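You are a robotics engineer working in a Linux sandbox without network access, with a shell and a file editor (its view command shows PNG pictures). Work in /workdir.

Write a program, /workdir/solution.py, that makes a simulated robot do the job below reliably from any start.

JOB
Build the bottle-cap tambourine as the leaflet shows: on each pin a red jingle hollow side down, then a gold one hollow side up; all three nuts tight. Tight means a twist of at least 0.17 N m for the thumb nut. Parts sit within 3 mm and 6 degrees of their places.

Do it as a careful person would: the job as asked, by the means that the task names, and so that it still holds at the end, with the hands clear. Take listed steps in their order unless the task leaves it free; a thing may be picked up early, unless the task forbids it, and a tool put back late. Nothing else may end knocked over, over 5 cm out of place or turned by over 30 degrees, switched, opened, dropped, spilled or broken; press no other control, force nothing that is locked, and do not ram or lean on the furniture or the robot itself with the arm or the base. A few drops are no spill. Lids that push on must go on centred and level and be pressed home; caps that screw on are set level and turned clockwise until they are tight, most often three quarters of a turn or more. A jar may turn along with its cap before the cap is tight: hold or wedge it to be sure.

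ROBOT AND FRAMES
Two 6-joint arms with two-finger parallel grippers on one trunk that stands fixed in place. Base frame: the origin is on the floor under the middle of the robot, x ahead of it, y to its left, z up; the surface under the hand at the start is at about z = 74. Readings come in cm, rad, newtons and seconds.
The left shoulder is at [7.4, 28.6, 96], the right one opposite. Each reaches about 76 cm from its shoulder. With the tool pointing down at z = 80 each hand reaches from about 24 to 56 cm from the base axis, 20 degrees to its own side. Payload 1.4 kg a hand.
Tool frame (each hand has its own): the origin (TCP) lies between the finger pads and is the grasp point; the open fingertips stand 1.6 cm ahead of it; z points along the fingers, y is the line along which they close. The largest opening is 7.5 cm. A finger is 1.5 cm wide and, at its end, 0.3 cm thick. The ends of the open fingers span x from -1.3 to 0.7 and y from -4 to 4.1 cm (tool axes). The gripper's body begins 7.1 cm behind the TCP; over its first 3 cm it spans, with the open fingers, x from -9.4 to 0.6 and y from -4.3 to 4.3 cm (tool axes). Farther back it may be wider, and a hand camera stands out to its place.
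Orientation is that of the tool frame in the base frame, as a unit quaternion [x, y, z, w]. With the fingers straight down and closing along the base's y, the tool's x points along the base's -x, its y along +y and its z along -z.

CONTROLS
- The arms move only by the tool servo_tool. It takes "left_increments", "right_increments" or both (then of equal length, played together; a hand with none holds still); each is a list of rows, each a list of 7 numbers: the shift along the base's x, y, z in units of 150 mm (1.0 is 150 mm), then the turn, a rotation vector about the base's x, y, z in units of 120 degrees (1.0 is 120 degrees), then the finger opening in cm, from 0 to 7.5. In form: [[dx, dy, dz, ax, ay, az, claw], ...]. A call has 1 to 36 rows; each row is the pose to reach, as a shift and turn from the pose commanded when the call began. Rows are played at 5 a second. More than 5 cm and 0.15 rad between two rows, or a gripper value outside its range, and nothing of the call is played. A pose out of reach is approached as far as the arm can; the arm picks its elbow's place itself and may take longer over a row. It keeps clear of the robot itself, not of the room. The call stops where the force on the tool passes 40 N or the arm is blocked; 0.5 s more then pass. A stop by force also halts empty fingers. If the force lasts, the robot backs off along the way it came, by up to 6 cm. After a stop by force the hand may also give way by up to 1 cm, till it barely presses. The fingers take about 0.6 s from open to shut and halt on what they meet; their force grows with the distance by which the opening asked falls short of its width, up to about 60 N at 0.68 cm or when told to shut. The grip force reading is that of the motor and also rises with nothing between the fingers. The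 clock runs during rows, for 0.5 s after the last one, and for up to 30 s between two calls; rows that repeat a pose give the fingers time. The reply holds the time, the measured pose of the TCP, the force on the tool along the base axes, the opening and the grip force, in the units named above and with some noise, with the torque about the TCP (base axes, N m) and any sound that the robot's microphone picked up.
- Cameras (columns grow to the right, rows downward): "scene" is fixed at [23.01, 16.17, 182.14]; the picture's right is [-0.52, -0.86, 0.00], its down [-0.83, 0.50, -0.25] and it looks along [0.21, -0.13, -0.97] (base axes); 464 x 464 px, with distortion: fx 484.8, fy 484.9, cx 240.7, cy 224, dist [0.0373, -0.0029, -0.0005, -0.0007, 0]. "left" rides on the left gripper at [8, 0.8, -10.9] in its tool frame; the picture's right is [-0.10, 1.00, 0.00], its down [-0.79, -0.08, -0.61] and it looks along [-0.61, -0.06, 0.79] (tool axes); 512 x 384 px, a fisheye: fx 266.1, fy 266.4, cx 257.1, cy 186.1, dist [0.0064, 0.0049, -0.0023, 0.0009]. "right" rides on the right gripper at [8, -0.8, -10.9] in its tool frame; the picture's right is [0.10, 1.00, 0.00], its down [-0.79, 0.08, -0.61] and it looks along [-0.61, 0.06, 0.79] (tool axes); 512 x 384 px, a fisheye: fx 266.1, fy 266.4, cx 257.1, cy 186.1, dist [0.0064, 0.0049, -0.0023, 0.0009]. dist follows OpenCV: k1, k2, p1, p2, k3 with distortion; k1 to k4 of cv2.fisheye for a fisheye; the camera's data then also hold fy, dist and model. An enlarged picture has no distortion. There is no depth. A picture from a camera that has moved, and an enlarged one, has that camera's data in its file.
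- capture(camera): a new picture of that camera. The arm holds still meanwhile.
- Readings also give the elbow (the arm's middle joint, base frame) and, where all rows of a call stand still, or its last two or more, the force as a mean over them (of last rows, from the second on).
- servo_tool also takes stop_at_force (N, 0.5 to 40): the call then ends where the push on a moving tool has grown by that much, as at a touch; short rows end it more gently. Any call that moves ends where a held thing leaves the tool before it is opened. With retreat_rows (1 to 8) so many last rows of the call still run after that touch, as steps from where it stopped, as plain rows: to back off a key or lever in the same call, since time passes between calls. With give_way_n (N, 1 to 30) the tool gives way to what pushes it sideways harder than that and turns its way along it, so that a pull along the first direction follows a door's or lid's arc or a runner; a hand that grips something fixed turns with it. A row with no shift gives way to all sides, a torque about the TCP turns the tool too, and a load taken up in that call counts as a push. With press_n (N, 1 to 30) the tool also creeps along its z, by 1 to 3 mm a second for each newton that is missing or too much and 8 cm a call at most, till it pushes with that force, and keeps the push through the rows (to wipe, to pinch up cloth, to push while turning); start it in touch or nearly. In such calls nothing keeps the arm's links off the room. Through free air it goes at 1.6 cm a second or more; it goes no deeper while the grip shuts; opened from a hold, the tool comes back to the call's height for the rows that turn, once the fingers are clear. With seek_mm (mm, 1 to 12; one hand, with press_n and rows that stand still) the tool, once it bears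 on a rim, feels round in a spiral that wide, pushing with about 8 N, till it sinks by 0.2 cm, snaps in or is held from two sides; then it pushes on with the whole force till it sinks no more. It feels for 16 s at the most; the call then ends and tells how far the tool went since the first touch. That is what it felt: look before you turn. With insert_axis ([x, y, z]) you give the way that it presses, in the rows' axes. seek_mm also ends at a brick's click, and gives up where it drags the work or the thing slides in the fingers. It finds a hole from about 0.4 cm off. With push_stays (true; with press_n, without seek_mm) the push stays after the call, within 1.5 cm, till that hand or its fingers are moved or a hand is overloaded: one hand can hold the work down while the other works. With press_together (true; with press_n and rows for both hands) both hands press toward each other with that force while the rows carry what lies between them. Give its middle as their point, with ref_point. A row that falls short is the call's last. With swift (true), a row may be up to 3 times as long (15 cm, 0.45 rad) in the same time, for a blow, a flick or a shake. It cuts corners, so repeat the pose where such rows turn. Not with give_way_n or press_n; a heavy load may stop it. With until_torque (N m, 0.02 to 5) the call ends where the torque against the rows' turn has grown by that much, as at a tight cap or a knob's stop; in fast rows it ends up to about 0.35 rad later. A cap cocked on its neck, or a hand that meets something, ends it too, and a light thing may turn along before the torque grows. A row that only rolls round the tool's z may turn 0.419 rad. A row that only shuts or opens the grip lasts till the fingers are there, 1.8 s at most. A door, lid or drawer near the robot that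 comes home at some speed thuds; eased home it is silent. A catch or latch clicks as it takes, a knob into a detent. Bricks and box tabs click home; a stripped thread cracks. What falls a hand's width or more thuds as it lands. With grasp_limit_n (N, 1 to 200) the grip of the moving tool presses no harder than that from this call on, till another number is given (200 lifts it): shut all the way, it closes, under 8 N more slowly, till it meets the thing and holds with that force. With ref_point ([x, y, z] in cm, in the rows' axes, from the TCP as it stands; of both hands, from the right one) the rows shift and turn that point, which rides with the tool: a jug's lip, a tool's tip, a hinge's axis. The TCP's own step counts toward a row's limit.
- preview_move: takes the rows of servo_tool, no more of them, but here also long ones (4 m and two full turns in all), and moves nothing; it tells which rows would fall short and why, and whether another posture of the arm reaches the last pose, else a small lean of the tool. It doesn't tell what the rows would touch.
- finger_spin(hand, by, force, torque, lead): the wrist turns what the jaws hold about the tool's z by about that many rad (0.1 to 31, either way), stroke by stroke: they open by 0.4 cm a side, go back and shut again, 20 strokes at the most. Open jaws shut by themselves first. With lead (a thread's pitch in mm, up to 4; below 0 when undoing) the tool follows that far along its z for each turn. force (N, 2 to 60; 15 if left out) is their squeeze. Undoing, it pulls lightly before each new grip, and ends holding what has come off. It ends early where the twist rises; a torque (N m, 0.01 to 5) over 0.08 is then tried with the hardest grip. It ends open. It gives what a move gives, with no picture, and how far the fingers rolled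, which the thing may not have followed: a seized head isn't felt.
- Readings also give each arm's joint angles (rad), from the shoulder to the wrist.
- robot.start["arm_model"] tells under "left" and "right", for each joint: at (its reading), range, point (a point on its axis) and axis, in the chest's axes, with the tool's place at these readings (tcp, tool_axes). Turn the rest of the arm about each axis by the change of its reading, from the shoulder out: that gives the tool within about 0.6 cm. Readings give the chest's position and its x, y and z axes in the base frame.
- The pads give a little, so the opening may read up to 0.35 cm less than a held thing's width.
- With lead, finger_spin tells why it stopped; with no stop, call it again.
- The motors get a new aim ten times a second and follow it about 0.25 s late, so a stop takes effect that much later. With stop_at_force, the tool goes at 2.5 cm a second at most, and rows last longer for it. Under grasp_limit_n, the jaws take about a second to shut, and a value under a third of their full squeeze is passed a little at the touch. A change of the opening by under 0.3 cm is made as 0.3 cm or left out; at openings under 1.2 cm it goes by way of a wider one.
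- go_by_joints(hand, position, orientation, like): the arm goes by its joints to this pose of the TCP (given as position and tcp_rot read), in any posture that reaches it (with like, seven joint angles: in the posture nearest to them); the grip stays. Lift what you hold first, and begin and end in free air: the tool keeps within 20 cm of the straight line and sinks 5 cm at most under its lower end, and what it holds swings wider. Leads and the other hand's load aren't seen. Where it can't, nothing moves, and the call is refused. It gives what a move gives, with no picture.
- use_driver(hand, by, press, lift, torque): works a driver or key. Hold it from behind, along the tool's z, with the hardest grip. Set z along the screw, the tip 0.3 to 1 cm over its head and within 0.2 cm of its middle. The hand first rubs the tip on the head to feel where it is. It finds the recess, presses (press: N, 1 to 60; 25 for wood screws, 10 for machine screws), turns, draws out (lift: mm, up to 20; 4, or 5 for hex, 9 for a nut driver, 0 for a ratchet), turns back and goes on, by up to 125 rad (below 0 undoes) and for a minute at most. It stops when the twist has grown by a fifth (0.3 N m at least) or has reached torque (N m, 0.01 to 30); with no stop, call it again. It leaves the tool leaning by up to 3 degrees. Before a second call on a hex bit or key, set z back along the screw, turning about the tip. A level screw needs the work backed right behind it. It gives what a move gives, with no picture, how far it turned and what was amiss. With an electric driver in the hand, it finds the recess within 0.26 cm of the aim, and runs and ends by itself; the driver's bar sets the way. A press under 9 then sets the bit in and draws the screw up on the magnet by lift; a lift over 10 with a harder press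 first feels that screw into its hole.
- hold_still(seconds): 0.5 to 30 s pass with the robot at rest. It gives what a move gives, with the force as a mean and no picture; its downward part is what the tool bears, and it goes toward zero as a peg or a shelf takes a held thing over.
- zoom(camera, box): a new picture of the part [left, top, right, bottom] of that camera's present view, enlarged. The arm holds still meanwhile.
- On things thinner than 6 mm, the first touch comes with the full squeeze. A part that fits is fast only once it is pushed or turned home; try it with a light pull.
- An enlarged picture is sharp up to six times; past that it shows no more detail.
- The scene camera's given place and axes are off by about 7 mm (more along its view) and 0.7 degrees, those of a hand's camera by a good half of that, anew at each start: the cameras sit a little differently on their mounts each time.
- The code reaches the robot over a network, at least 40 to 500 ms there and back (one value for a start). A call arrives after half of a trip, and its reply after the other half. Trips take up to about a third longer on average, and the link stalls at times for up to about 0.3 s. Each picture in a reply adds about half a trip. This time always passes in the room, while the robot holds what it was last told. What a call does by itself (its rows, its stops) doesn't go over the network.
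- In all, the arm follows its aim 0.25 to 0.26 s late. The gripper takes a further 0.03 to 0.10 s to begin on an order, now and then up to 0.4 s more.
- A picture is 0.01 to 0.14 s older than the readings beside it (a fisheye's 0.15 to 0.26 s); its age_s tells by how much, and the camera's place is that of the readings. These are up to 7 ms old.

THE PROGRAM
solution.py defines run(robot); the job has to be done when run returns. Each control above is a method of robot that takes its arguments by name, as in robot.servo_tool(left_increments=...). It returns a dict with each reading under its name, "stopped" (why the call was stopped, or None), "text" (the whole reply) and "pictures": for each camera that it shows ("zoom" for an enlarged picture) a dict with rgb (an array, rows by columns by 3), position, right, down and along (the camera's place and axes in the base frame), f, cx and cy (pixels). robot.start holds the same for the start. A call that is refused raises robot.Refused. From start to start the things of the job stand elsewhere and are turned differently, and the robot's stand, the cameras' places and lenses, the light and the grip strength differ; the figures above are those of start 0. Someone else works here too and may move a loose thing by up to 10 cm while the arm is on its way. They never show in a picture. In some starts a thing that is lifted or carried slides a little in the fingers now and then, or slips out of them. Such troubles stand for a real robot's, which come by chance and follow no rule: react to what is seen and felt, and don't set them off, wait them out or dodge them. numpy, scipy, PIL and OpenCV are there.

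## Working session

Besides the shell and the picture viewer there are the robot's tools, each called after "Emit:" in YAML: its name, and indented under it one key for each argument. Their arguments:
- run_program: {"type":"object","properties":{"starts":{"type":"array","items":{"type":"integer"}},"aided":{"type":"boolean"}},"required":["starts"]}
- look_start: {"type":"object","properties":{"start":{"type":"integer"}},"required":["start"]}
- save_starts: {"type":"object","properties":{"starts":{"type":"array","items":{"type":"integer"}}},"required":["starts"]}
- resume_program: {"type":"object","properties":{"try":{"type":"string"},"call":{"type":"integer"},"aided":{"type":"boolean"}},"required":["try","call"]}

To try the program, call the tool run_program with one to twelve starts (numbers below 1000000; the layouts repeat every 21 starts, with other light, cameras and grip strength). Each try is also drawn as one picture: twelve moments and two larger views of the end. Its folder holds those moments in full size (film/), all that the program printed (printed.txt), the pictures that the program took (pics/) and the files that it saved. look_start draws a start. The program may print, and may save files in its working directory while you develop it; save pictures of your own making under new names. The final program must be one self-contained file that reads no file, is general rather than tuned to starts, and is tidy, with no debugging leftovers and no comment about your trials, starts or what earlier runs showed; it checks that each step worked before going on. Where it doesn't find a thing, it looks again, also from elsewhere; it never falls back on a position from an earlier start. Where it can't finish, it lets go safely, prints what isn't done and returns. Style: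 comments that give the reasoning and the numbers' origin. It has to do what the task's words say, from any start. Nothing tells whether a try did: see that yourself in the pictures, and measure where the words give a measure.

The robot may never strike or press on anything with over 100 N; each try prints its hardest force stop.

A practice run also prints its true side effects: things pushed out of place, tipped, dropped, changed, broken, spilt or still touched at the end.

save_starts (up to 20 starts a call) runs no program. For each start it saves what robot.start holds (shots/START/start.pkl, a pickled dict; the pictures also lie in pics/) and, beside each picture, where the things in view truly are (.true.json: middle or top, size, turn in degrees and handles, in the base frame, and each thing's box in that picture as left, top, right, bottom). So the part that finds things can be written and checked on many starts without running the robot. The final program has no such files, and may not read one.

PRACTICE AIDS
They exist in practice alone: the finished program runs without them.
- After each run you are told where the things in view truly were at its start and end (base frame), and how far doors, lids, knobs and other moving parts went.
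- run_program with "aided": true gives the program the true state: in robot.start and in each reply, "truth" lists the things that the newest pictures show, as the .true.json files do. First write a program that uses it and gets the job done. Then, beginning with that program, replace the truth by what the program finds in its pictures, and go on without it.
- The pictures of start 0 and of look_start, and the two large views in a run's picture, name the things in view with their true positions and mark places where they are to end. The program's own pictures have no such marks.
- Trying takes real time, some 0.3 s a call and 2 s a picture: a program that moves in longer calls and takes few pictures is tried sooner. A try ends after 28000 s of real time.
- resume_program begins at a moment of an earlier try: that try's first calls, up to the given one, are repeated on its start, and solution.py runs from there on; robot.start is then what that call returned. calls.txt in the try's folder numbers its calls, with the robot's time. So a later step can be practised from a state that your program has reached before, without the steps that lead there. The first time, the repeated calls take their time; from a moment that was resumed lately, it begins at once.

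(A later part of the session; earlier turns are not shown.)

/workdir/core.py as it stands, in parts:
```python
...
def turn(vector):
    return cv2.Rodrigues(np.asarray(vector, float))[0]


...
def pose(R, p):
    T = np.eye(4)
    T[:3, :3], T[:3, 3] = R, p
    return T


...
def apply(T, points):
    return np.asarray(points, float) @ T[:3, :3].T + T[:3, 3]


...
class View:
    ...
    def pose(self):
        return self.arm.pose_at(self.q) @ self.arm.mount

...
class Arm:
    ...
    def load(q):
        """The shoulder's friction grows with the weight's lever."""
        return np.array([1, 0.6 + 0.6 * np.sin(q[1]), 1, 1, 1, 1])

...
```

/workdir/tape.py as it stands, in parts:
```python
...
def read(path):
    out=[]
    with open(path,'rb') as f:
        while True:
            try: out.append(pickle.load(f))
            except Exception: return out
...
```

```bash
cd /workdir && ls runs | tail -12 && sed -n 275,290p runs/035_start202/calls.txt | cut -c1-300 && ls runs/035_start202 runs/035_start202/film && cat src/38_room.py src/30_arm.py
```

```text
033_start203
033_start204
033_start205
033_start206
034_start202
034_start204
034_start205
034_start206
035_start202
035_start204
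035_start205
035_start206
275 668.2 s zoom
276 668.5 s preview_move
277 672.6 s servo_tool
278 672.7 s zoom
279 673.0 s preview_move
280 678.8 s servo_tool
281 679.0 s zoom
282 701.1 s preview_move
283 703.6 s servo_tool
284 704.5 s go_by_joints
285 705.3 s servo_tool
286 706.2 s go_by_joints
287 708.2 s servo_tool
288 711.5 s servo_tool
289 711.6 s capture
290 715.0 s servo_tool
runs/035_start202:
calls.txt
ck_start.pkl
film
film.png
log.txt
pics
printed.txt
solution.py
tape.pkl

runs/035_start202/film:
00_0s.png
01_31s.png
02_62s.png
03_85s.png
04_123s.png
05_179s.png
06_242s.png
07_309s.png
08_405s.png
09_482s.png
10_620s.png
11_768s.png


# ---------------------------------------------------------------- room for the hand

CARRY = 83.0        # TCP height at which a held part clears the bolts by a finger's breadth


@cache
def hand_points(opening):
    """Points on the hand's outside (tool frame). The fingers are plates that flare away from the camera."""
    points = [[x, y, -7.1] for x in np.linspace(-9.4, 0.6, 8) for y in np.linspace(-4.3, 4.3, 7)]
    points += [[x, y, z] for x, z in ((8, -10.7), (9.6, -12.4)) for y in (-2, 0, 2)]
    for z in np.linspace(FINGERTIP, -5, 10):
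        far, thick = (np.interp(z, [-5, -4, -2.5, 0, FINGERTIP], values)
                      for values in ([-9.4, -7, -4.8, -2.7, -1.3], [2.2, 1.8, 1.3, 0.7, 0.3]))
        for x in np.arange(0.7, far - 0.1, -0.5):
            points += [[x, side * (opening / 2 + y), z] for side in (1, -1) for y in (0, thick / 2, thick)]
    return np.array(points)


WRIST = np.array([[*(6.5 * heading(a))[:2], z] for z in (-18, -26) for a in np.arange(8) * np.pi / 4])


def overhang(T):
    """How far the back of the fingers, the body or the camera hangs below the TCP."""
    points = hand_points(0)
    return -(points[points[:, 2] < -2] @ T[2, :3]).min()


def carry_height(T):
    return CARRY + max(0, overhang(T) - FINGERTIP)


def off_table(T):
    return at_height(T, max(T[2, 3], TABLE + 0.8 + overhang(T)))


def near_trunk(T):
    """Whether a hand at T comes so far back that the arm may meet the robot itself."""
    return apply(T, hand_points(0))[:, 0].min() < 22


def ring_discs(centre, top):
    """Obstacles are upright discs: x, y, radius, height of the top."""
    return [[*(centre + POST_RING * heading(a))[:2], 1.7, top] for a in np.arange(0, 2 * np.pi, 0.15)]


def clearance(points, discs):
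    """The least distance of any point from any disc, sideways or upward."""
    discs = np.reshape(discs, (-1, 4))
    sideways = np.linalg.norm(points[:, None, :2] - discs[:, :2], axis=2) - discs[:, 2]
    return np.maximum(sideways, points[:, 2:] - discs[:, 3]).min(initial=np.inf)

# ---------------------------------------------------------------- arms

JOINTS = [0, 1, 3, 4, 5, 6]     # the third entry of the readings is no joint
# Every exact move ends with the joints turning this way, so friction and backlash always sit on the
# same side. Joints 2 to 4 turn as they do when the hand sinks; 1 and 5 push the fingertips to
# opposite sides, as do 3 and 4, so a small correction in any direction needs no reversal.
FORWARD = np.array([1.0, 1.0, 1.0, -1.0, 1.0, 1.0])
RUN_UP = np.array([0.016, 0.022, 0.020, 0.016, 0.016, 0.016])   # rad; twice the backlash and more
FRICTION = np.array([0.007, 0.022, 0.013, 0.013, 0.012, 0.012])  # rad that a joint trails; refined on the way


class Arm:
    """One arm. All poses taken and given are true ones: the readings with the calibration applied."""

    def __init__(self, robot, name):
        start = robot.start
        model = start["arm_model"][name]
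        chest = np.array(start["chest axes"]).T
        origin = np.array(start["chest position"])
        self.robot, self.name, self.other = robot, name, None
        self.side = 1 if name == "left" else -1
        self.q0 = np.array(model["at"])[JOINTS]
        self.limits = np.array(model["range"])[JOINTS].T
        self.points = np.array(model["point"])[JOINTS] @ chest.T + origin
        self.axes = np.array(model["axis"])[JOINTS] @ chest.T
        self.axes /= np.linalg.norm(self.axes, axis=1)[:, None]
        self.tool0 = pose(squared_up(chest @ np.array(model["tool_axes"]).T), chest @ model["tcp"] + origin)
        self.base = self.points[0]
        self.roll_sense = np.sign(self.axes[5, 2])
        self.given_mount = inverse(self.tool0) @ camera_pose(start["pictures"][name])
        self.mount = self.given_mount.copy()
        self.errors = np.zeros(10)
        self.forward = FORWARD * [1, 1, 1, 1, -self.side, 1]
        self.trail = np.array([FRICTION, FRICTION])     # when turning down, when turning up
        self.sense = np.zeros(6)
        self.q = self.q0.copy()
        self.command = self.tool0.copy()
        self.lost = False
        self.opening = 7.5
        self.take(start)
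        self.lens = View(self, start["pictures"][name])

    # -- kinematics

    def chain(self, q):
        """Tool pose and Jacobian at joint angles q."""
        R, p = np.eye(3), np.zeros(3)
        points, axes = np.zeros((6, 3)), np.zeros((6, 3))
        for i in range(6):
            points[i], axes[i] = R @ self.points[i] + p, R @ self.axes[i]
            R = R @ turn(self.axes[i] * (q[i] - self.q0[i]))
            p = points[i] - R @ self.points[i]
        T = pose(R, p) @ self.tool0
        return T, np.vstack([np.cross(axes, T[:3, 3] - points).T, axes.T])

    def solve(self, T, q):
        """Joint angles for a tool pose, and by how much they miss it (cm; 1 rad counts as 20)."""
        weights = np.array([1, 1, 1, 20, 20, 20.0])
        for _ in range(50):
            at, J = self.chain(q)
            miss = gap(T, at) * weights
            if np.abs(miss).max() < 3e-4:
                break
            J = J * weights[:, None]
            step = np.linalg.solve(J.T @ J + 0.02 * np.eye(6), J.T @ miss)
            q = np.clip(q + step * min(1, 0.3 / np.abs(step).max()), *self.limits)
        return q, np.abs(miss).max()

    def misreading(self, q):
        """True minus read joint angles: an offset each, and sag in step with the weight's lever."""
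        levers = [np.sin(q[1]), np.sin(q[1] + q[2]), np.sin(q[1] + q[2] + q[3]), np.cos(q[4])]
        return self.errors[:6] + np.r_[0, self.errors[6:] * levers, 0]

    def pose_at(self, q):
        return self.chain(q + self.misreading(q))[0]

    def joints_for(self, T):
        """Read joint angles that put the tool truly at T; None where the arm has no room to work there."""
        bearing = self.bearing(T[:3, 3])
        roll = wrapped(np.arctan2(-T[0, 1], T[1, 1]) - bearing)
        true, miss = self.solve(T, np.array([-self.side * bearing, 0.6, 1.4, 1.0, 1.57, self.roll_sense * roll]))
        q = true - self.misreading(true - self.misreading(true))
        # The margins leave room for run-up and friction lead; the elbow must not lock straight.
        roomy = np.all(q > self.limits[0] + [0.05, 0.05, 0.25, 0.05, 0.05, 0.05]) and np.all(q < self.limits[1] - 0.05)
        return q if miss < 0.02 and roomy else None

    def bend(self, *poses):
        """The least bend of the elbow (rad) at these poses; 0 if the arm does not get to one of them."""
        least = np.pi
        for T in poses:
            q = self.joints_for(T)
            if q is None:
                return 0.0
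            least = min(least, q[2])
        return least

    def bearing(self, point):
        return np.arctan2(point[1] - self.base[1], point[0] - self.base[0])

    @property
    def pose(self):
        return self.pose_at(self.q)

    # -- motion

    def take(self, reply):
        """Keep the readings. Joints (0.1 degree steps) and pose (0.1 mm, 1 mrad) are merged by their precision."""
        self.reply = reply
        n = self.name
        self.width = reply[n + "_width"]
        self.read = pose(Rotation.from_quat(reply[n + "_tcp_rot"]).as_matrix(), reply[n + "_position"])
        q = np.radians(np.round(np.degrees(reply[n + "_joint angles"]), 1))[JOINTS]
        at, J = self.chain(q)
        weights = 1 / np.array([0.01, 0.01, 0.01, 0.001, 0.001, 0.001])
        J = J * weights[:, None]
        self.q = q + np.linalg.solve(J.T @ J + np.eye(6) / 0.0005 ** 2, J.T @ (gap(self.read, at) * weights))

    def rows(self, poses):
        scale = [15.0] * 3 + [np.radians(120)] * 3
        return {self.name + "_increments": [[*map(float, gap(T, self.command) / scale), float(self.opening)] for T in poses]}

    def send(self, aims, **options):
        """Play commanded poses, cut into rows and calls that servo_tool accepts. Any stop is trouble."""
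        poses, last = [], self.command
        for T in aims:
            d = gap(T, last) / (3 if options.get("swift") else 1)
            parts = int(max(np.linalg.norm(d[:3]) / 4.8, np.linalg.norm(d[3:]) / 0.145)) + 1
            poses += [between(last, T, (k + 1) / parts) for k in range(parts)]
            last = T
        for first in range(0, len(poses), 36):
            batch = poses[first:first + 36]
            reply = self.robot.servo_tool(**self.rows(batch), **options)
            self.take(reply)
            self.command = batch[-1]
            if reply["stopped"] or "out of reach" in reply["text"]:
                log("   ARM", reply["stopped"], [line for line in reply["text"].split("\n") if "out of reach" in line])
                for arm in (self, self.other) if reply["stopped"] else ():      # a stop sets the commands of both anew
                    arm.take(reply)
                    arm.command, arm.lost = arm.read, True
                self.lost = True
                raise Stopped(reply["stopped"] or "the %s arm fell short" % self.name)

    def regain_track(self):
        """After a stop the commanded pose is unknown. go_by_joints takes an absolute one; it needs free air."""
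        if self.lost:
            T = self.read
            self.take(self.robot.go_by_joints(hand=self.name, position=T[:3, 3].tolist(),
                                              orientation=Rotation.from_matrix(T[:3, :3]).as_quat().tolist(),
                                              like=list(self.reply[self.name + "_joint angles"])))
            self.command, self.sense, self.lost = T, np.zeros(6), False

    def rise(self, z, pace=2.0):
        """Straight up to height z at least; where the command is unknown, by steps from wherever it is."""
        if not self.lost and self.pose[2, 3] < z - 0.5:
            self.move(at_height(self.pose, z), pace=pace, free=False)
        for _ in range(3):
            if self.lost and self.pose[2, 3] < z - 1:
                with suppress(Stopped):
                    self.send([raised(self.command, z - self.pose[2, 3])])
        self.regain_track()

    def has_room(self, *poses):
        """Whether the robot would go through these poses without meeting itself."""
        joints = [self.joints_for(T) for T in poses]
        if any(q is None for q in joints):
            return False
        text = self.robot.preview_move(**self.rows([self.chain(q)[0] for q in joints]))["text"]
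        return "short" not in text

    @staticmethod
    def load(q):
        """The shoulder's friction grows with the weight's lever."""
        return np.array([1, 0.6 + 0.6 * np.sin(q[1]), 1, 1, 1, 1])

    def lead(self, q):
        """How far each command has to be ahead of its joint; a resting joint's lies midway, so it can't creep."""
        down, up = self.trail * self.load(q)
        return (up - down) / 2 + self.sense * (up + down) / 2

    def follow(self, path, rest=0, free=True, **options):
        """Run through joint angles, each joint's command leading by what its friction makes it trail.

        After rest rows the leads are taken back, so that nothing creeps on while a picture is taken.
        """
        aims, last, run, self.sense = [], self.q, np.zeros(6), np.zeros(6)
        for q in path:
            moving = np.abs(q - last) > 0.003
            sense = np.where(moving, np.sign(q - last), self.sense)
            run = np.where(sense == self.sense, run, 0) + np.abs(q - last) * moving
            self.sense, last = sense, np.where(moving, q, last)
            aims.append(self.chain(q + self.lead(q))[0])
        sense = self.sense
        if rest:
            self.sense = np.zeros(6)
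            aims += aims[-1:] * rest + [self.chain(path[-1] + self.lead(path[-1]))[0]]
        self.send(aims, **options)
        if free and rest and not self.lost:
            short = np.clip((path[-1] - self.q) * sense, -0.012, 0.012) * (run > 0.012)
            self.trail[(sense > 0).astype(int), range(6)] += 0.25 * short

    def relax(self):
        """Bring the command back to where the arm is, so that it doesn't spring when the fingers open."""
        self.follow([self.q], free=False)

    def path_through(self, poses, pace, q=None):
        """Joint angles along straight lines, at pace cm a row, eased at both ends."""
        q = self.q if q is None else q
        corners = [self.pose_at(q), *poses]
        lengths = [max(np.linalg.norm(d[:3]), 30 * np.linalg.norm(d[3:]), 1e-3)
                   for d in (gap(b, a) for a, b in zip(corners, corners[1:]))]
        marks = np.r_[0, np.cumsum(lengths)]
        rows = int(np.ceil(marks[-1] / pace * 1.2)) + 1
        s = np.arange(1, rows + 1) / rows
        path = []
        for at in marks[-1] * (0.4 * s + 0.6 * s * s * (3 - 2 * s)):
            leg = min(np.searchsorted(marks, at) - 1, len(lengths) - 1)
            T = between(corners[leg], corners[leg + 1], (at - marks[leg]) / lengths[leg])
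            true = self.solve(T, q + self.misreading(q))[0]
            q = true - self.misreading(true - self.misreading(q))
            q = np.clip(q, self.limits[0] + [0.03, 0.03, 0.2, 0.03, 0.03, 0.03], self.limits[1] - 0.03)
            path.append(q)
        return path

    def move(self, *poses, pace=3.5, rest=0, free=True):
        self.follow(self.path_through(poses, pace), rest, free)

    def run_in(self, goal, joints=1):
        """The end of an exact move: the chosen joints come to their goal turning forward."""
        return [goal - joints * self.forward * RUN_UP * (1 - share) for share in (0, 0, 0.35, 0.65, 0.85, 1)]

    def arrive(self, *poses, pace=3.5):
        """Move through poses and come to rest at the last one."""
        goal = self.joints_for(poses[-1])
        if goal is None:
            raise Trouble("the %s arm cannot reach %s" % (self.name, np.round(poses[-1][:3, 3], 1)))
        end = self.run_in(goal)
        self.follow(self.path_through([*poses[:-1], self.pose_at(end[0])], pace) + end[1:], rest=2)

    def come_down(self, T, height):
        """Stop that high over T and sink straight onto it; the slanting run-in of arrive would brush a part."""
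        self.arrive(raised(T, height), pace=1.5)
        for _ in range(2):
            self.move(T, pace=0.6, rest=2, free=False)
            miss = gap(self.pose, T)[:3]
            log("   grip off", miss)
            if np.linalg.norm(miss) < 0.2:
                break
        if np.linalg.norm(miss) > 0.8:
            raise Trouble("the %s fingers meet something on their way down" % self.name)

    def way_to(self, T, z):
        """Poses that lead to T over height z. The joints' halfway pose makes the wrist roll the way it can."""
        above = at_height(T, max(z, T[2, 3]))
        goal = self.joints_for(above)
        if goal is None:
            raise Trouble("the %s arm cannot reach %s" % (self.name, np.round(T[:3, 3], 1)))
        start, middle = self.pose, self.pose_at((self.q + goal) / 2)
        if apart(start[:3, 3], T[:3, 3]) < 3 and abs(self.q[5] - goal[5]) < 0.3:
            return [at_height(T, max(start[2, 3], T[2, 3])), T]
        return [at_height(P, max(z, P[2, 3])) for P in (start, middle)] + [above, T]

    # The last centimetre onto a post is made by the shoulder alone. With several joints turning, each
    # sticks and slips in its own time and the hand wobbles by 1 to 3 mm; one joint's arc is always the same.

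    def sunk(self, q, point, z):
        """Joint angles after the shoulder has brought a point of the tool's frame to height z."""
        for _ in range(2):
            step = np.eye(6)[1] * 0.01
            here, there = (apply(self.pose_at(a), point)[2] for a in (q, q + step))
            q = q + step * (z - here) / (there - here)
        return q

    def landing(self, q, points, targets):
        """By how much (level, cm) the shoulder's arc would bring each point beside its target."""
        return np.array([(apply(self.pose_at(self.sunk(q, p, t[2])), p) - t)[:2] for p, t in zip(points, targets)])

    def aim(self, points, targets, within):
        """Trim the wrist till the points would land on their targets; the finest joints that can do it are used.

        The wrist's pitch comes to rest about 0.7 mm off its goal, at random, so strokes are repeated till one hits.
        """
        def height():
            return (apply(self.pose, points) - targets)[:, 2].mean()

        floor = height() / 2
        for stroke in range(12):
            miss = self.landing(self.q, points, targets)
            if height() < floor:        # the other joints creep a little with each stroke
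                return False
            if np.linalg.norm(miss, axis=1).max() < within * (1 + stroke / 12):
                return True
            effects = np.array([(self.landing(self.q + 0.01 * e, points, targets) - miss).ravel() * 100
                                for e in np.eye(6)[3:]]).T
            for joints in ([2], [1], [0], [1, 2], [0, 2], [0, 1], [0, 1, 2]):
                step = np.zeros(3)
                step[joints] = np.linalg.lstsq(effects[:, joints], -miss.ravel(), rcond=None)[0]
                left = np.linalg.norm(miss + (effects @ step).reshape(-1, 2), axis=1).max()
                if left < 0.7 * within and np.abs(step).max() < 0.07:
                    break
            step = np.r_[0, 0, 0, step]
            if np.abs(step).max() > 0.07:
                return False
            self.follow(self.run_in(self.q + step, step != 0), rest=2)
        return False

    def sink(self, point, z, then):
        """The shoulder lowers a point to height z, and the whole arm goes on to the pose then."""
        low = self.sunk(self.q, point, z)
        arc = list(np.linspace(self.q, low, int(abs(low[1] - self.q[1]) / 0.008) + 3)[1:])
        self.follow(arc + [low] + self.path_through([then], 0.4, low), rest=1, free=False)

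    def fingers(self, opening, **options):
        self.opening = opening
        self.send([self.command], **options)

    def grip(self, force, width):
        """Shut the fingers on a thing that wide; the pads give by up to 0.35 cm."""
        self.fingers(0, grasp_limit_n=force)
        log("   width", self.width, self.reply[self.name + "_grip_force"])
        if not width - 0.45 < self.width < width + 0.12:
            raise Trouble("the %s fingers shut at %.1f cm instead of %.1f" % (self.name, self.width, width))

    # -- sight

    def capture(self):
        return View(self, self.robot.capture(camera=self.name)["pictures"][self.name])

    def zoom(self, middle, half):
        """Enlarge the square around a pixel, kept inside the picture."""
        u, v = np.clip(middle, half, np.array(self.lens.rgb.shape[1::-1]) - half)
        box = [int(round(x)) for x in (u - half, v - half, u + half, v + half)]
        return View(self, self.robot.zoom(camera=self.name, box=box)["pictures"]["zoom"])

    def zoom_on(self, point, half):
        return self.zoom(self.lens.pixels(apply(inverse(self.pose @ self.mount), point)), half)
```

```bash
cd /workdir && grep -n -B12 -A6 "ARM" runs/035_start202/log.txt | cut -c1-260 | head -70; ls runs/035_start202/pics | tail -30; cat harness.py | head -120
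```

```text
63-[263] hoop [47.82  1.49 74.9 ] -90
64-[263]     stray red jingle 32.5 -26.5 74.8 votes 3.8
65-[263]     red jingle [[44.7, -19.6, 76.2], [44.4, -24.7, 76.2], [44.9, -14.5, 76.2], [44.0, -35.0, 76.2], [32.5, -26.5, 74.5]]
66-[263]     gold jingle [[50.5, -14.7, 76.7], [50.3, -19.8, 76.7], [50.1, -25.0, 76.7], [49.6, -35.4, 76.7], [49.9, -30.3, 76.7]]
67-[263]     bead [[33.0, -2.9, 74.0], [30.1, 33.6, 74.0], [25.9, 41.4, 74.0]]
68-[263]     nut [[33.6, 9.9, 74.0], [55.4, -43.9, 74.0], [46.8, -42.6, 74.0]]
69-[263] teal [46.55 26.87 76.4 ] 76.32386758237863
70-[263] TEST to hollow-up
71-[272]    examined red jingle 3 voted [ 32.5 -26.5  74.8] fit [ 32.88 -26.31  74.26] axis [-0.02 -0.    1.  ] share 0.77
72-[272] TEST to hollow-down
73-[281]    examined red jingle 3 voted [ 32.5 -26.5  74.8] fit [ 32.89 -26.29  74.27] axis [ 0.02  0.   -1.  ] share 0.76
74-[282] tip right lean 0.9 -1.2 roll -0.5 1.9 cost 1.1 1.9 [ 32.5 -27.5  74. ] t 678.8
75:[283]    ARM stopped in row 9 (right hand): the force on the tool passed its limit at 63 N (the readings are from after the stop) (hand on the robot's body); the commanded pose is now the measured one []
76-[283] TROUBLE stopped in row 9 (right hand): the force on the tool passed its limit at 63 N (the readings are from after the stop) (hand on the robot's body); the commanded pose is now the measured one
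77-[318] CAP
329_left.json
329_left.png
331_left.json
331_left.png
333_left.json
333_left.png
335_left.json
335_left.png
337_left.json
337_left.png
339_left.json
339_left.png
342_right.json
342_right.png
345_right.json
345_right.png
347_right.json
347_right.png
349_right.json
349_right.png
351_right.json
351_right.png
353_right.json
353_right.png
355_zoom.json
355_zoom.png
357_zoom.json
357_zoom.png
359_zoom.json
359_zoom.png
"""Development only: taping, checkpoints and resuming."""
import sys; sys.path.insert(0,'/workdir')
import pickle, io, traceback, numpy as np, core
from tape import Tape, End
np.set_printoptions(precision=2,suppress=True,linewidth=200)
KINDS=lambda:{k.name:k for k in vars(core).values() if isinstance(k,core.Kind)}
class P(pickle.Pickler):
    def persistent_id(s,o):
        if isinstance(o,Tape): return 'robot'
        if isinstance(o,core.Kind): return o.name
class U(pickle.Unpickler):
    def persistent_load(s,i): return s.robot if i=='robot' else KINDS()[i]
def _getstate(v):
    d=dict(v.__dict__); d['layers']={}; return d
core.View.__getstate__=_getstate
def load(path,robot):
    u=U(open(path,'rb')); u.robot=robot; return u.load()
def go(robot,resume=None,body=None,quiet=True,cap=0):
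    """resume: (run dir, call)."""
    tape=Tape(robot); tape.cap=cap; base=resume[1] if resume else 0
    lf=open('log.txt','w')
    def log(*w):
        print('[%d]'%(base+tape.i),*w,file=lf,flush=True)
        if not quiet: print(*w)
    def checkpoint(job):
        with open('ck_%d.pkl'%(base+tape.i),'wb') as f: P(f).dump(job)
        log('checkpoint')
    core.log=log; core.checkpoint=checkpoint
    job=load('/workdir/runs/%s/ck_%d.pkl'%resume,tape) if resume else core.Job(tape)
    with open('ck_start.pkl','wb') as f: P(f).dump(job)
    try: (body or core.Job.build)(job)
    except End: log('CAP'); print('cap')
    except Exception:
        log(traceback.format_exc()); print(traceback.format_exc().strip().split('\n')[-1][:200])
    return job
def offline(d,body=None,upto=None,quiet=True,keep=lambda f:True):
    """Replay a run's tape through the present code; returns the job and all fits made."""
    tape=Tape(None,d+'/tape.pkl',upto or 0); fits=[]
    init=core.Fit.__init__
    def spy(s,view,shape,*a,**k):
        init(s,view,shape,*a,**k); s.shape=shape; s.call=tape.i; s.args=(a,k); s.model=[e for e in shape(core.inverse(s.local)[:3,3])]
        for o in fits[-3:]:
            if o.view is not view: o.view.layers={}
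        if keep(s): fits.append(s)
    core.Fit.__init__=spy; core.log=(lambda *w:None) if quiet else (lambda *w:print('[%d]'%tape.i,*w))
    job=load(d+'/ck_start.pkl',tape)
    try: (body or core.Job.build)(job)
    except End: pass
    except Exception: traceback.print_exc()
    core.Fit.__init__=init
    return job,fits
```

```bash
cd /workdir && cat tape.py | head -60; cat > tmp/t.py <<'EOF'
import sys; sys.path.insert(0,'/workdir')
import pickle, numpy as np, harness, core
from core import *
import tape
recs=[]
f=open('/workdir/runs/035_start202/tape.pkl','rb')
while True:
    try: recs.append(pickle.load(f))
    except EOFError: break
print(len(recs), type(recs[0]), [type(x) for x in recs[5]] if isinstance(recs[5],(tuple,list)) else recs[5].keys())
EOF
./py tmp/t.py; grep -l "robot's body" runs/*/log.txt runs/*/printed.txt; grep -h -o "(hand on [^)]*)\|([a-z ]* on [^)]*)" runs/*/log.txt runs/*/printed.txt | sort | uniq -c
```

```text
"""Development only: record the calls of a try, and replay them to rebuild the program's state."""
import pickle, cv2, numpy as np, time, os
def pack(r):
    r=dict(r); ps={}
    for k,p in r.get('pictures',{}).items():
        p=dict(p); p['rgb']=cv2.imencode('.png',p['rgb'],[cv2.IMWRITE_PNG_COMPRESSION,1])[1].tobytes(); ps[k]=p
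    r['pictures']=ps; return r
def unpack(r):
    r=dict(r); ps={}
    for k,p in r.get('pictures',{}).items():
        p=dict(p); p['rgb']=cv2.imdecode(np.frombuffer(p['rgb'],np.uint8),1); ps[k]=p
    r['pictures']=ps; return r
def read(path):
    out=[]
    with open(path,'rb') as f:
        while True:
            try: out.append(pickle.load(f))
            except Exception: return out
class End(BaseException): pass
class Tape:
    def __init__(s,robot,old=None,n=0,out='tape.pkl'):
        s.robot=robot; s.Refused=robot.Refused if robot else type('Refused',(Exception,),{})
        s.old=read(old) if old else None; s.n=(n or len(s.old)-1) if old else 0; s.i=0
        s.f=open(out,'wb') if robot else None
        s.start=unpack(s.old[0][2]) if old else robot.start
        s.put(('start',{},pack(s.start))); s.warned=0; s.cap=0; s.wall0=0; s.t=0
    def put(s,e):
        if s.f: pickle.dump(e,s.f); s.f.flush()
    def __getattr__(s,name):
        if name.startswith('_'): raise AttributeError(name)
        def call(**kw):
            s.i+=1
            if s.i<=s.n:
                e=s.old[s.i]
                if e[0]!=name: print('TAPE MISMATCH',s.i,e[0],name); raise End()
                s.put(e)
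                if isinstance(e[2],str): raise s.Refused(e[2])
                r=unpack(e[2])
            else:
                if not s.robot: raise End()
                try: r=getattr(s.robot,name)(**kw)
                except s.Refused as x:
                    s.put((name,kw,str(x))); raise
                s.put((name,kw,dict(pack(r),wall=os.fstat(s.f.fileno()).st_mtime)))
                s.wall0=s.wall0 or os.fstat(s.f.fileno()).st_mtime
                if s.cap and os.fstat(s.f.fileno()).st_mtime-s.wall0>s.cap*60: raise End()
            s.t=r.get('t',s.t)
            if r.get('truth'): s.truth=r['truth']
            return r
        return call
319 <class 'tuple'> [<class 'str'>, <class 'dict'>, <class 'dict'>]
runs/012_start7/log.txt
runs/026_start40/log.txt
runs/035_start202/log.txt
      1 (forearm on something outside)
      2 (hand on the robot's body)
```

```bash
cd /workdir && grep -h -B3 "robot's body" runs/012_start7/log.txt runs/026_start40/log.txt | cut -c1-220; cat > tmp/t.py <<'EOF'
import sys; sys.path.insert(0,'/workdir')
import pickle, numpy as np, harness, core
from core import *
import tape
recs=tape.read('/workdir/runs/035_start202/tape.pkl')
print([ (i,r[0]) for i,r in enumerate(recs)][278:286])
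for i in (280,282,283):
    name,kw,rep=recs[i]
    print(i,name,len(kw.get('right_increments',[])))
    print(rep['text'][:900])
name,kw,rep=recs[283]
prev=recs[280][2]
P=pose(Rotation.from_quat(prev['right_tcp_rot']).as_matrix(),prev['right_position'])
for r in kw['right_increments']:
    T=pose(turn(np.array(r[3:6])*np.radians(120))@P[:3,:3],P[:3,3]+15*np.array(r[:3]))
    print(T[:3,3], 'z',T[:3,2],'x',T[:3,0],'cam',apply(T,np.array([8,0,-10.9])),'flange',apply(T,np.array([0,0,-18])),apply(T,np.array([0,0,-26])))
EOF
./py tmp/t.py
```

```text
[76]    hoop [ 0.01 -0.03  0.05] [0.01 0.18 0.09] share 0.62 margin 2.5
[77]    SEATED [ 0.07 -0.06 -0.01] [ 0.03  0.03 -0.  ] 0.78
[78] checkpoint
[79]    preview left hand would fall short: row 2 (row 2: the arm would meet the robot's body; short by 5.8 cm and 0.0 rad; no clear posture reaches the last pose from here; it does with the tool turned by [0.052, 0.244,
[80]    preview left hand would fall short: row 2 (row 2: the arm would meet the robot's body; short by 2.7 cm and 0.0 rad; no clear posture reaches the last pose from here; it does with the tool turned by [0.122, 0.227,
[81]    preview left hand would fall short: row 2 (row 2: the arm would meet the robot's body; short by 5.6 cm and 0.0 rad; no clear posture reaches the last pose from here; it does with the tool turned by [-0.017, 0.262
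[82]    preview left hand would fall short: row 2 (row 2: the arm would meet the robot's body; short by 1.7 cm and 0.0 rad; no clear posture reaches the last pose from here; it does with the tool turned by [0.0, 0.262, 0
[83]    preview left hand would fall short: row 2 (row 2: the arm would meet the robot's body; short by 6.5 cm and 0.0 rad; no clear posture reaches the last pose from here; it does with the tool turned by [-0.192, 0.471
[84]    preview left hand would fall short: row 2 (row 2: the arm would meet the robot's body; short by 6.2 cm and 0.0 rad; no clear posture reaches the last pose from here; it does with the tool turned by [-0.279, 0.401
[85]    preview left hand would fall short: row 2 (row 2: the arm would meet the robot's body; short by 4.9 cm and 0.0 rad; no clear posture reaches the last pose from here; it does with the tool turned by [0.122, 0.227,
[86]    preview left hand would fall short: row 2 (row 2: the arm would meet the robot's body; short by 5.8 cm and 0.0 rad; no clear posture reaches the last pose from here; it does with the tool turned by [-0.017, 0.244
[87]    preview left hand would fall short: row 2 (row 2: the arm would meet the robot's body; short by 2.9 cm and 0.0 rad; no clear posture reaches the last pose from here; it does with the tool turned by [0.0, 0.262, -
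[88]    preview left hand would fall short: row 2 (row 2: the arm would meet the robot's body; short by 5.9 cm and 0.0 rad; no clear posture reaches the last pose from here; it does with the tool turned by [-0.192, 0.471
[89]    preview left hand would fall short: row 2 (row 2: the arm would meet the robot's body; short by 6.7 cm and 0.0 rad; no clear posture reaches the last pose from here; it does with the tool turned by [-0.262, 0.384
[90]    preview left hand would fall short: row 2 (row 2: the arm would meet the robot's body; short by 5.8 cm and 0.0 rad; no clear posture reaches the last pose from here; it does with the tool turned by [0.244, 0.471,
[91]    preview left hand would fall short: row 2 (row 2: the arm would meet the robot's body; short by 5.9 cm and 0.0 rad; no clear posture reaches the last pose from here; it does with the tool turned by [-0.017, 0.244
[92]    preview left hand would fall short: row 2 (row 2: the arm would meet the robot's body; short by 4.1 cm and 0.0 rad; no clear posture reaches the last pose from here; it does with the tool turned by [-0.017, 0.524
[93]    preview left hand would fall short: row 2 (row 2: the arm would meet the robot's body; short by 5.4 cm and 0.0 rad; no clear posture reaches the last pose from here; it does with the tool turned by [0.192, 0.436,
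[94]    preview left hand would fall short: row 2 (row 2: the arm would meet the robot's body; short by 7.0 cm and 0.0 rad; no clear posture reaches the last pose from here; it does with the tool turned by [-0.244, 0.367
[95]    preview left hand would fall short: row 2 (row 2: the arm would meet the robot's body; short by 6.6 cm and 0.0 rad; no clear posture reaches the last pose from here; it does with the tool turned by [0.244, 0.471,
[96]    preview left hand would fall short: row 2 (row 2: the arm would meet the robot's body; short by 6.1 cm and 0.0 rad; no clear posture reaches the last pose from here; it does with the tool turned by [-0.017, 0.227
[97]    preview left hand would fall short: row 2 (row 2: the arm would meet the robot's body; short by 5.3 cm and 0.0 rad; no clear posture reaches the last pose from here; it does with the tool turned by [-0.017, 0.524
[98]    preview left hand would fall short: row 2 (row 2: the arm would meet the robot's body; short by 4.7 cm and 0.0 rad; no clear posture reaches the last pose from here; it does with the tool turned by [0.192, 0.419,
[99]    preview left hand would fall short: row 2 (row 2: the arm would meet the robot's body; short by 7.1 cm and 0.017 rad; no clear posture reaches the last pose from here; it does with the tool turned by [0.14, 0.454
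[100]    preview left hand would fall short: row 2 (row 2: the arm would meet the robot's body; short by 7.0 cm and 0.0 rad; no clear posture reaches the last pose from here; it does with the tool turned by [0.244, 0.471
[101]    preview left hand would fall short: row 2 (row 2: the arm would meet the robot's body; short by 6.3 cm and 0.0 rad; no clear posture reaches the last pose from here; it does with the tool turned by [-0.017, 0.20
[102]    preview left hand would fall short: row 2 (row 2: the arm would meet the robot's body; short by 6.3 cm and 0.0 rad; no clear posture reaches the last pose from here; it does with the tool turned by [-0.017, 0.52
[103]    preview left hand would fall short: row 2 (row 2: the arm would meet the robot's body; short by 4.1 cm and 0.0 rad; no clear posture reaches the last pose from here; it does with the tool turned by [-0.105, 0.20
[104]    preview left hand would fall short: row 2 (row 2: the arm would meet the robot's body; short by 5.8 cm and 0.0 rad; no clear posture reaches the last pose from here; it does with the tool turned by [0.052, 0.244
[105]    preview left hand would fall short: row 2 (row 2: the arm would meet the robot's body; short by 2.7 cm and 0.0 rad; no clear posture reaches the last pose from here; it does with the tool turned by [0.122, 0.227
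[106]    preview left hand would fall short: row 2 (row 2: the arm would meet the robot's body; short by 5.6 cm and 0.0 rad; no clear posture reaches the last pose from here; it does with the tool turned by [-0.017, 0.26
[107]    preview left hand would fall short: row 2 (row 2: the arm would meet the robot's body; short by 1.7 cm and 0.0 rad; no clear posture reaches the last pose from here; it does with the tool turned by [0.0, 0.262, 
[108]    preview left hand would fall short: row 2 (row 2: the arm would meet the robot's body; short by 6.5 cm and 0.0 rad; no clear posture reaches the last pose from here; it does with the tool turned by [-0.192, 0.47
[109]    preview left hand would fall short: row 2 (row 2: the arm would meet the robot's body; short by 6.2 cm and 0.0 rad; no clear posture reaches the last pose from here; it does with the tool turned by [-0.279, 0.40
[110]    preview left hand would fall short: row 2 (row 2: the arm would meet the robot's body; short by 4.9 cm and 0.0 rad; no clear posture reaches the last pose from here; it does with the tool turned by [0.122, 0.227
[111]    preview left hand would fall short: row 2 (row 2: the arm would meet the robot's body; short by 5.8 cm and 0.0 rad; no clear posture reaches the last pose from here; it does with the tool turned by [-0.017, 0.24
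[112]    preview left hand would fall short: row 2 (row 2: the arm would meet the robot's body; short by 2.9 cm and 0.0 rad; no clear posture reaches the last pose from here; it does with the tool turned by [0.0, 0.262, 
[113]    preview left hand would fall short: row 2 (row 2: the arm would meet the robot's body; short by 5.9 cm and 0.0 rad; no clear posture reaches the last pose from here; it does with the tool turned by [-0.192, 0.47
[114]    preview left hand would fall short: row 2 (row 2: the arm would meet the robot's body; short by 6.7 cm and 0.0 rad; no clear posture reaches the last pose from here; it does with the tool turned by [-0.262, 0.38
[115]    preview left hand would fall short: row 2 (row 2: the arm would meet the robot's body; short by 5.8 cm and 0.0 rad; no clear posture reaches the last pose from here; it does with the tool turned by [0.244, 0.471
[116]    preview left hand would fall short: row 2 (row 2: the arm would meet the robot's body; short by 5.9 cm and 0.0 rad; no clear posture reaches the last pose from here; it does with the tool turned by [-0.017, 0.24
[117]    preview left hand would fall short: row 2 (row 2: the arm would meet the robot's body; short by 4.1 cm and 0.0 rad; no clear posture reaches the last pose from here; it does with the tool turned by [-0.017, 0.52
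[118]    preview left hand would fall short: row 2 (row 2: the arm would meet the robot's body; short by 5.4 cm and 0.0 rad; no clear posture reaches the last pose from here; it does with the tool turned by [0.192, 0.436
[119]    preview left hand would fall short: row 2 (row 2: the arm would meet the robot's body; short by 7.0 cm and 0.0 rad; no clear posture reaches the last pose from here; it does with the tool turned by [-0.244, 0.36
[120]    preview left hand would fall short: row 2 (row 2: the arm would meet the robot's body; short by 6.6 cm and 0.0 rad; no clear posture reaches the last pose from here; it does with the tool turned by [0.244, 0.471
[121]    preview left hand would fall short: row 2 (row 2: the arm would meet the robot's body; short by 6.1 cm and 0.0 rad; no clear posture reaches the last pose from here; it does with the tool turned by [-0.017, 0.22
[122]    preview left hand would fall short: row 2 (row 2: the arm would meet the robot's body; short by 5.3 cm and 0.0 rad; no clear posture reaches the last pose from here; it does with the tool turned by [-0.017, 0.52
[123]    preview left hand would fall short: row 2 (row 2: the arm would meet the robot's body; short by 4.7 cm and 0.0 rad; no clear posture reaches the last pose from here; it does with the tool turned by [0.192, 0.419
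[124]    preview left hand would fall short: row 2 (row 2: the arm would meet the robot's body; short by 7.1 cm and 0.017 rad; no clear posture reaches the last pose from here; it does with the tool turned by [0.14, 0.45
[125]    preview left hand would fall short: row 2 (row 2: the arm would meet the robot's body; short by 7.0 cm and 0.0 rad; no clear posture reaches the last pose from here; it does with the tool turned by [0.244, 0.471
[126]    preview left hand would fall short: row 2 (row 2: the arm would meet the robot's body; short by 6.3 cm and 0.0 rad; no clear posture reaches the last pose from here; it does with the tool turned by [-0.017, 0.20
[127]    preview left hand would fall short: row 2 (row 2: the arm would meet the robot's body; short by 6.3 cm and 0.0 rad; no clear posture reaches the last pose from here; it does with the tool turned by [-0.017, 0.52
[128]    preview left hand would fall short: row 2 (row 2: the arm would meet the robot's body; short by 4.1 cm and 0.0 rad; no clear posture reaches the last pose from here; it does with the tool turned by [-0.105, 0.20
--
[240] checkpoint
[240] bead from [29.13 19.76 74.  ] left lean 0.4 roll 0.0 t 558.2
[242]    found bead 1 [-0.08 -0.21  0.07] share 0.85
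[243]    ARM None ["left hand out of reach, approached as far as the arm can: row 2 (row 2: the arm would meet the robot's body; short by 0.7 cm and 0.017 rad)"]
--
[270] nut [[39.0, -22.5], [47.6, -47.7], [38.7, -35.9]]
[271] bead from [29.11 19.79 74.  ] left lean 0.4 roll 0.0 t 591.4
[273]    found bead 1 [-0.07 -0.25  0.05] share 0.84
[274]    ARM None ["left hand out of reach, approached as far as the arm can: row 2 (row 2: the arm would meet the robot's body; short by 0.9 cm and 0.017 rad)"]
--
[301] nut [[39.0, -22.6], [38.7, -36.0], [47.6, -47.8]]
[302] bead from [29.17 19.78 74.  ] left lean 0.4 roll 0.0 t 660.3
[304]    found bead 1 [-0.13 -0.24  0.05] share 0.82
[305]    ARM None ["left hand out of reach, approached as far as the arm can: row 2 (row 2: the arm would meet the robot's body; short by 0.9 cm and 0.017 rad)"]
[(278, 'zoom'), (279, 'preview_move'), (280, 'servo_tool'), (281, 'zoom'), (282, 'preview_move'), (283, 'servo_tool'), (284, 'go_by_joints'), (285, 'servo_tool')]
280 servo_tool 26
t: 678.8
left_position: [33.14, 38.01, 94.97]
left_tcp_rot: [-0.13, 0.987, 0.021, 0.097]
left_force: [2.5, 0.5, 0.4]
left_torque: [-0.04, 0.04, -0.03]
left_width: 7.49
left_grip_force: 0.1
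left_joint angles: [-0.278, 0.033, 0.0, 1.897, 1.014, 1.585, -0.016]
left_elbow: [8.8, 30.81, 122.4]
right_position: [29.65, -22.08, 88.65]
right_tcp_rot: [0.391, 0.902, -0.075, 0.166]
right_force: [-0.1, -0.7, 0.3]
right_torque: [0.03, -0.02, -0.02]
right_width: 7.49
right_grip_force: 0.1
right_joint angles: [0.394, -0.08, 0.0, 2.265, 0.827, 1.915, 1.189]
right_elbow: [5.91, -30.0, 122.31]
right joints allow a turn about the tool's z of: [0.698, -3.491]
chest position: [0.01, 0.02, 96.01]
chest axes: [[1.0, 0.0, 0.0], [0.0, 1.0, 0.0], [0.0, 0.0, 1.0]]
282 preview_move 2
every row is in reach
283 servo_tool 17
t: 703.6
left_position: [33.13, 38.0, 94.97]
left_tcp_rot: [-0.13, 0.987, 0.021, 0.097]
left_force: [0.9, 0.4, 0.8]
left_torque: [-0.01, -0.01, -0.04]
left_width: 7.49
left_grip_force: 0.0
left_joint angles: [-0.278, 0.031, 0.0, 1.899, 1.014, 1.583, -0.016]
left_elbow: [8.7, 30.8, 122.39]
right_position: [31.81, -22.53, 83.3]
right_tcp_rot: [0.167, 0.916, 0.002, 0.364]
right_force: [1.6, -1.0, 2.7]
right_torque: [0.38, 1.21, 0.26]
right_width: 4.29
right_grip_force: 0.1
right_joint angles: [0.429, -0.194, 0.0, 2.775, -0.089, 1.967, 0.656]
right_elbow: [3.2, -31.29, 121.91]
right joints allow a turn about the tool's z of: [1.396, 0.0]
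chest position: [0.01, 0.02, 96.01]
chest axes: [[1.0, 0.0, 0.0], [0.0, 1.0, 0.0], [0.0, 0.0, 1.0]]
stops so far: 1, the hardest at 63 N
stopped in row 9 (right hand): the force on the tool passed its limit at 63 N (the readings are from after the stop) (han
[ 29.97 -22.37  88.16] z [ 0.3  -0.27 -0.91] x [-0.65  0.64 -0.4 ] cam [ 21.48 -14.28  94.88] flange [ 24.58 -17.46 104.61] [ 22.19 -15.28 111.93]
[ 30.49 -22.75  87.26] z [ 0.36 -0.28 -0.89] x [-0.66  0.59 -0.46] cam [ 21.27 -14.93  93.32] flange [ 24.02 -17.7  103.28] [ 21.14 -15.46 110.4 ]
[ 31.12 -23.22  86.14] z [ 0.43 -0.28 -0.86] x [-0.67  0.54 -0.52] cam [ 21.07 -15.81  91.34] flange [ 23.33 -18.09 101.54] [ 19.87 -15.81 108.38]
[ 31.83 -23.75  84.9 ] z [ 0.51 -0.28 -0.81] x [-0.66  0.47 -0.58] cam [ 20.95 -16.89  89.08] flange [ 22.61 -18.65  99.49] [ 18.51 -16.39 105.98]
[ 32.08 -24.59  84.23] z [ 0.59 -0.3  -0.75] x [-0.64  0.4  -0.66] cam [ 20.56 -18.15  87.19] flange [ 21.49 -19.27  97.79] [ 16.79 -16.91 103.81]
[ 32.17 -25.49  83.78] z [ 0.66 -0.31 -0.69] x [-0.6   0.33 -0.72] cam [ 20.18 -19.49  85.5 ] flange [ 20.35 -19.97  96.18] [ 15.1  -17.51 101.69]
[ 32.24 -26.3   83.37] z [ 0.71 -0.31 -0.63] x [-0.57  0.27 -0.78] cam [ 19.93 -20.75  83.99] flange [ 19.4  -20.7   94.67] [ 13.69 -18.21  99.69]
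[ 32.38 -27.09  81.45] z [ 0.72 -0.32 -0.61] x [-0.56  0.25 -0.79] cam [ 20.05 -21.55  81.83] flange [ 19.43 -21.25  92.5 ] [ 13.67 -18.66  97.41]
[ 32.74 -26.69  79.85] z [ 0.73 -0.3  -0.62] x [-0.56  0.26 -0.78] cam [ 20.32 -21.38  80.34] flange [ 19.69 -21.31  91.01] [ 13.89 -18.91  95.97]
[ 32.74 -26.69  79.85] z [ 0.73 -0.3  -0.62] x [-0.56  0.26 -0.78] cam [ 20.32 -21.38  80.34] flange [ 19.69 -21.31  91.01] [ 13.89 -18.91  95.97]
[ 32.47 -26.58  79.74] z [ 0.73 -0.31 -0.61] x [-0.55  0.26 -0.79] cam [ 20.13 -21.06  80.1 ] flange [ 19.4  -20.97  90.78] [ 13.59 -18.48  95.68]
[ 32.23 -26.62  79.54] z [ 0.72 -0.31 -0.62] x [-0.56  0.26 -0.79] cam [ 19.89 -21.09  79.94] flange [ 19.21 -20.96  90.61] [ 13.42 -18.45  95.53]
[ 32.06 -26.65  79.41] z [ 0.72 -0.32 -0.62] x [-0.56  0.26 -0.79] cam [ 19.73 -21.11  79.83] flange [ 19.08 -20.96  90.51] [ 13.31 -18.43  95.44]
[ 31.93 -26.67  79.32] z [ 0.72 -0.32 -0.62] x [-0.56  0.26 -0.79] cam [ 19.61 -21.12  79.75] flange [ 18.98 -20.96  90.43] [ 13.22 -18.42  95.37]
[ 31.93 -26.67  79.32] z [ 0.72 -0.32 -0.62] x [-0.56  0.26 -0.79] cam [ 19.61 -21.12  79.75] flange [ 18.98 -20.96  90.43] [ 13.22 -18.42  95.37]
[ 31.93 -26.67  79.32] z [ 0.72 -0.32 -0.62] x [-0.56  0.26 -0.79] cam [ 19.61 -21.12  79.75] flange [ 18.98 -20.96  90.43] [ 13.22 -18.42  95.37]
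[ 32.39 -26.53  79.7 ] z [ 0.73 -0.31 -0.61] x [-0.56  0.26 -0.79] cam [ 20.03 -21.07  80.09] flange [ 19.33 -20.97  90.76] [ 13.52 -18.49  95.68]
```

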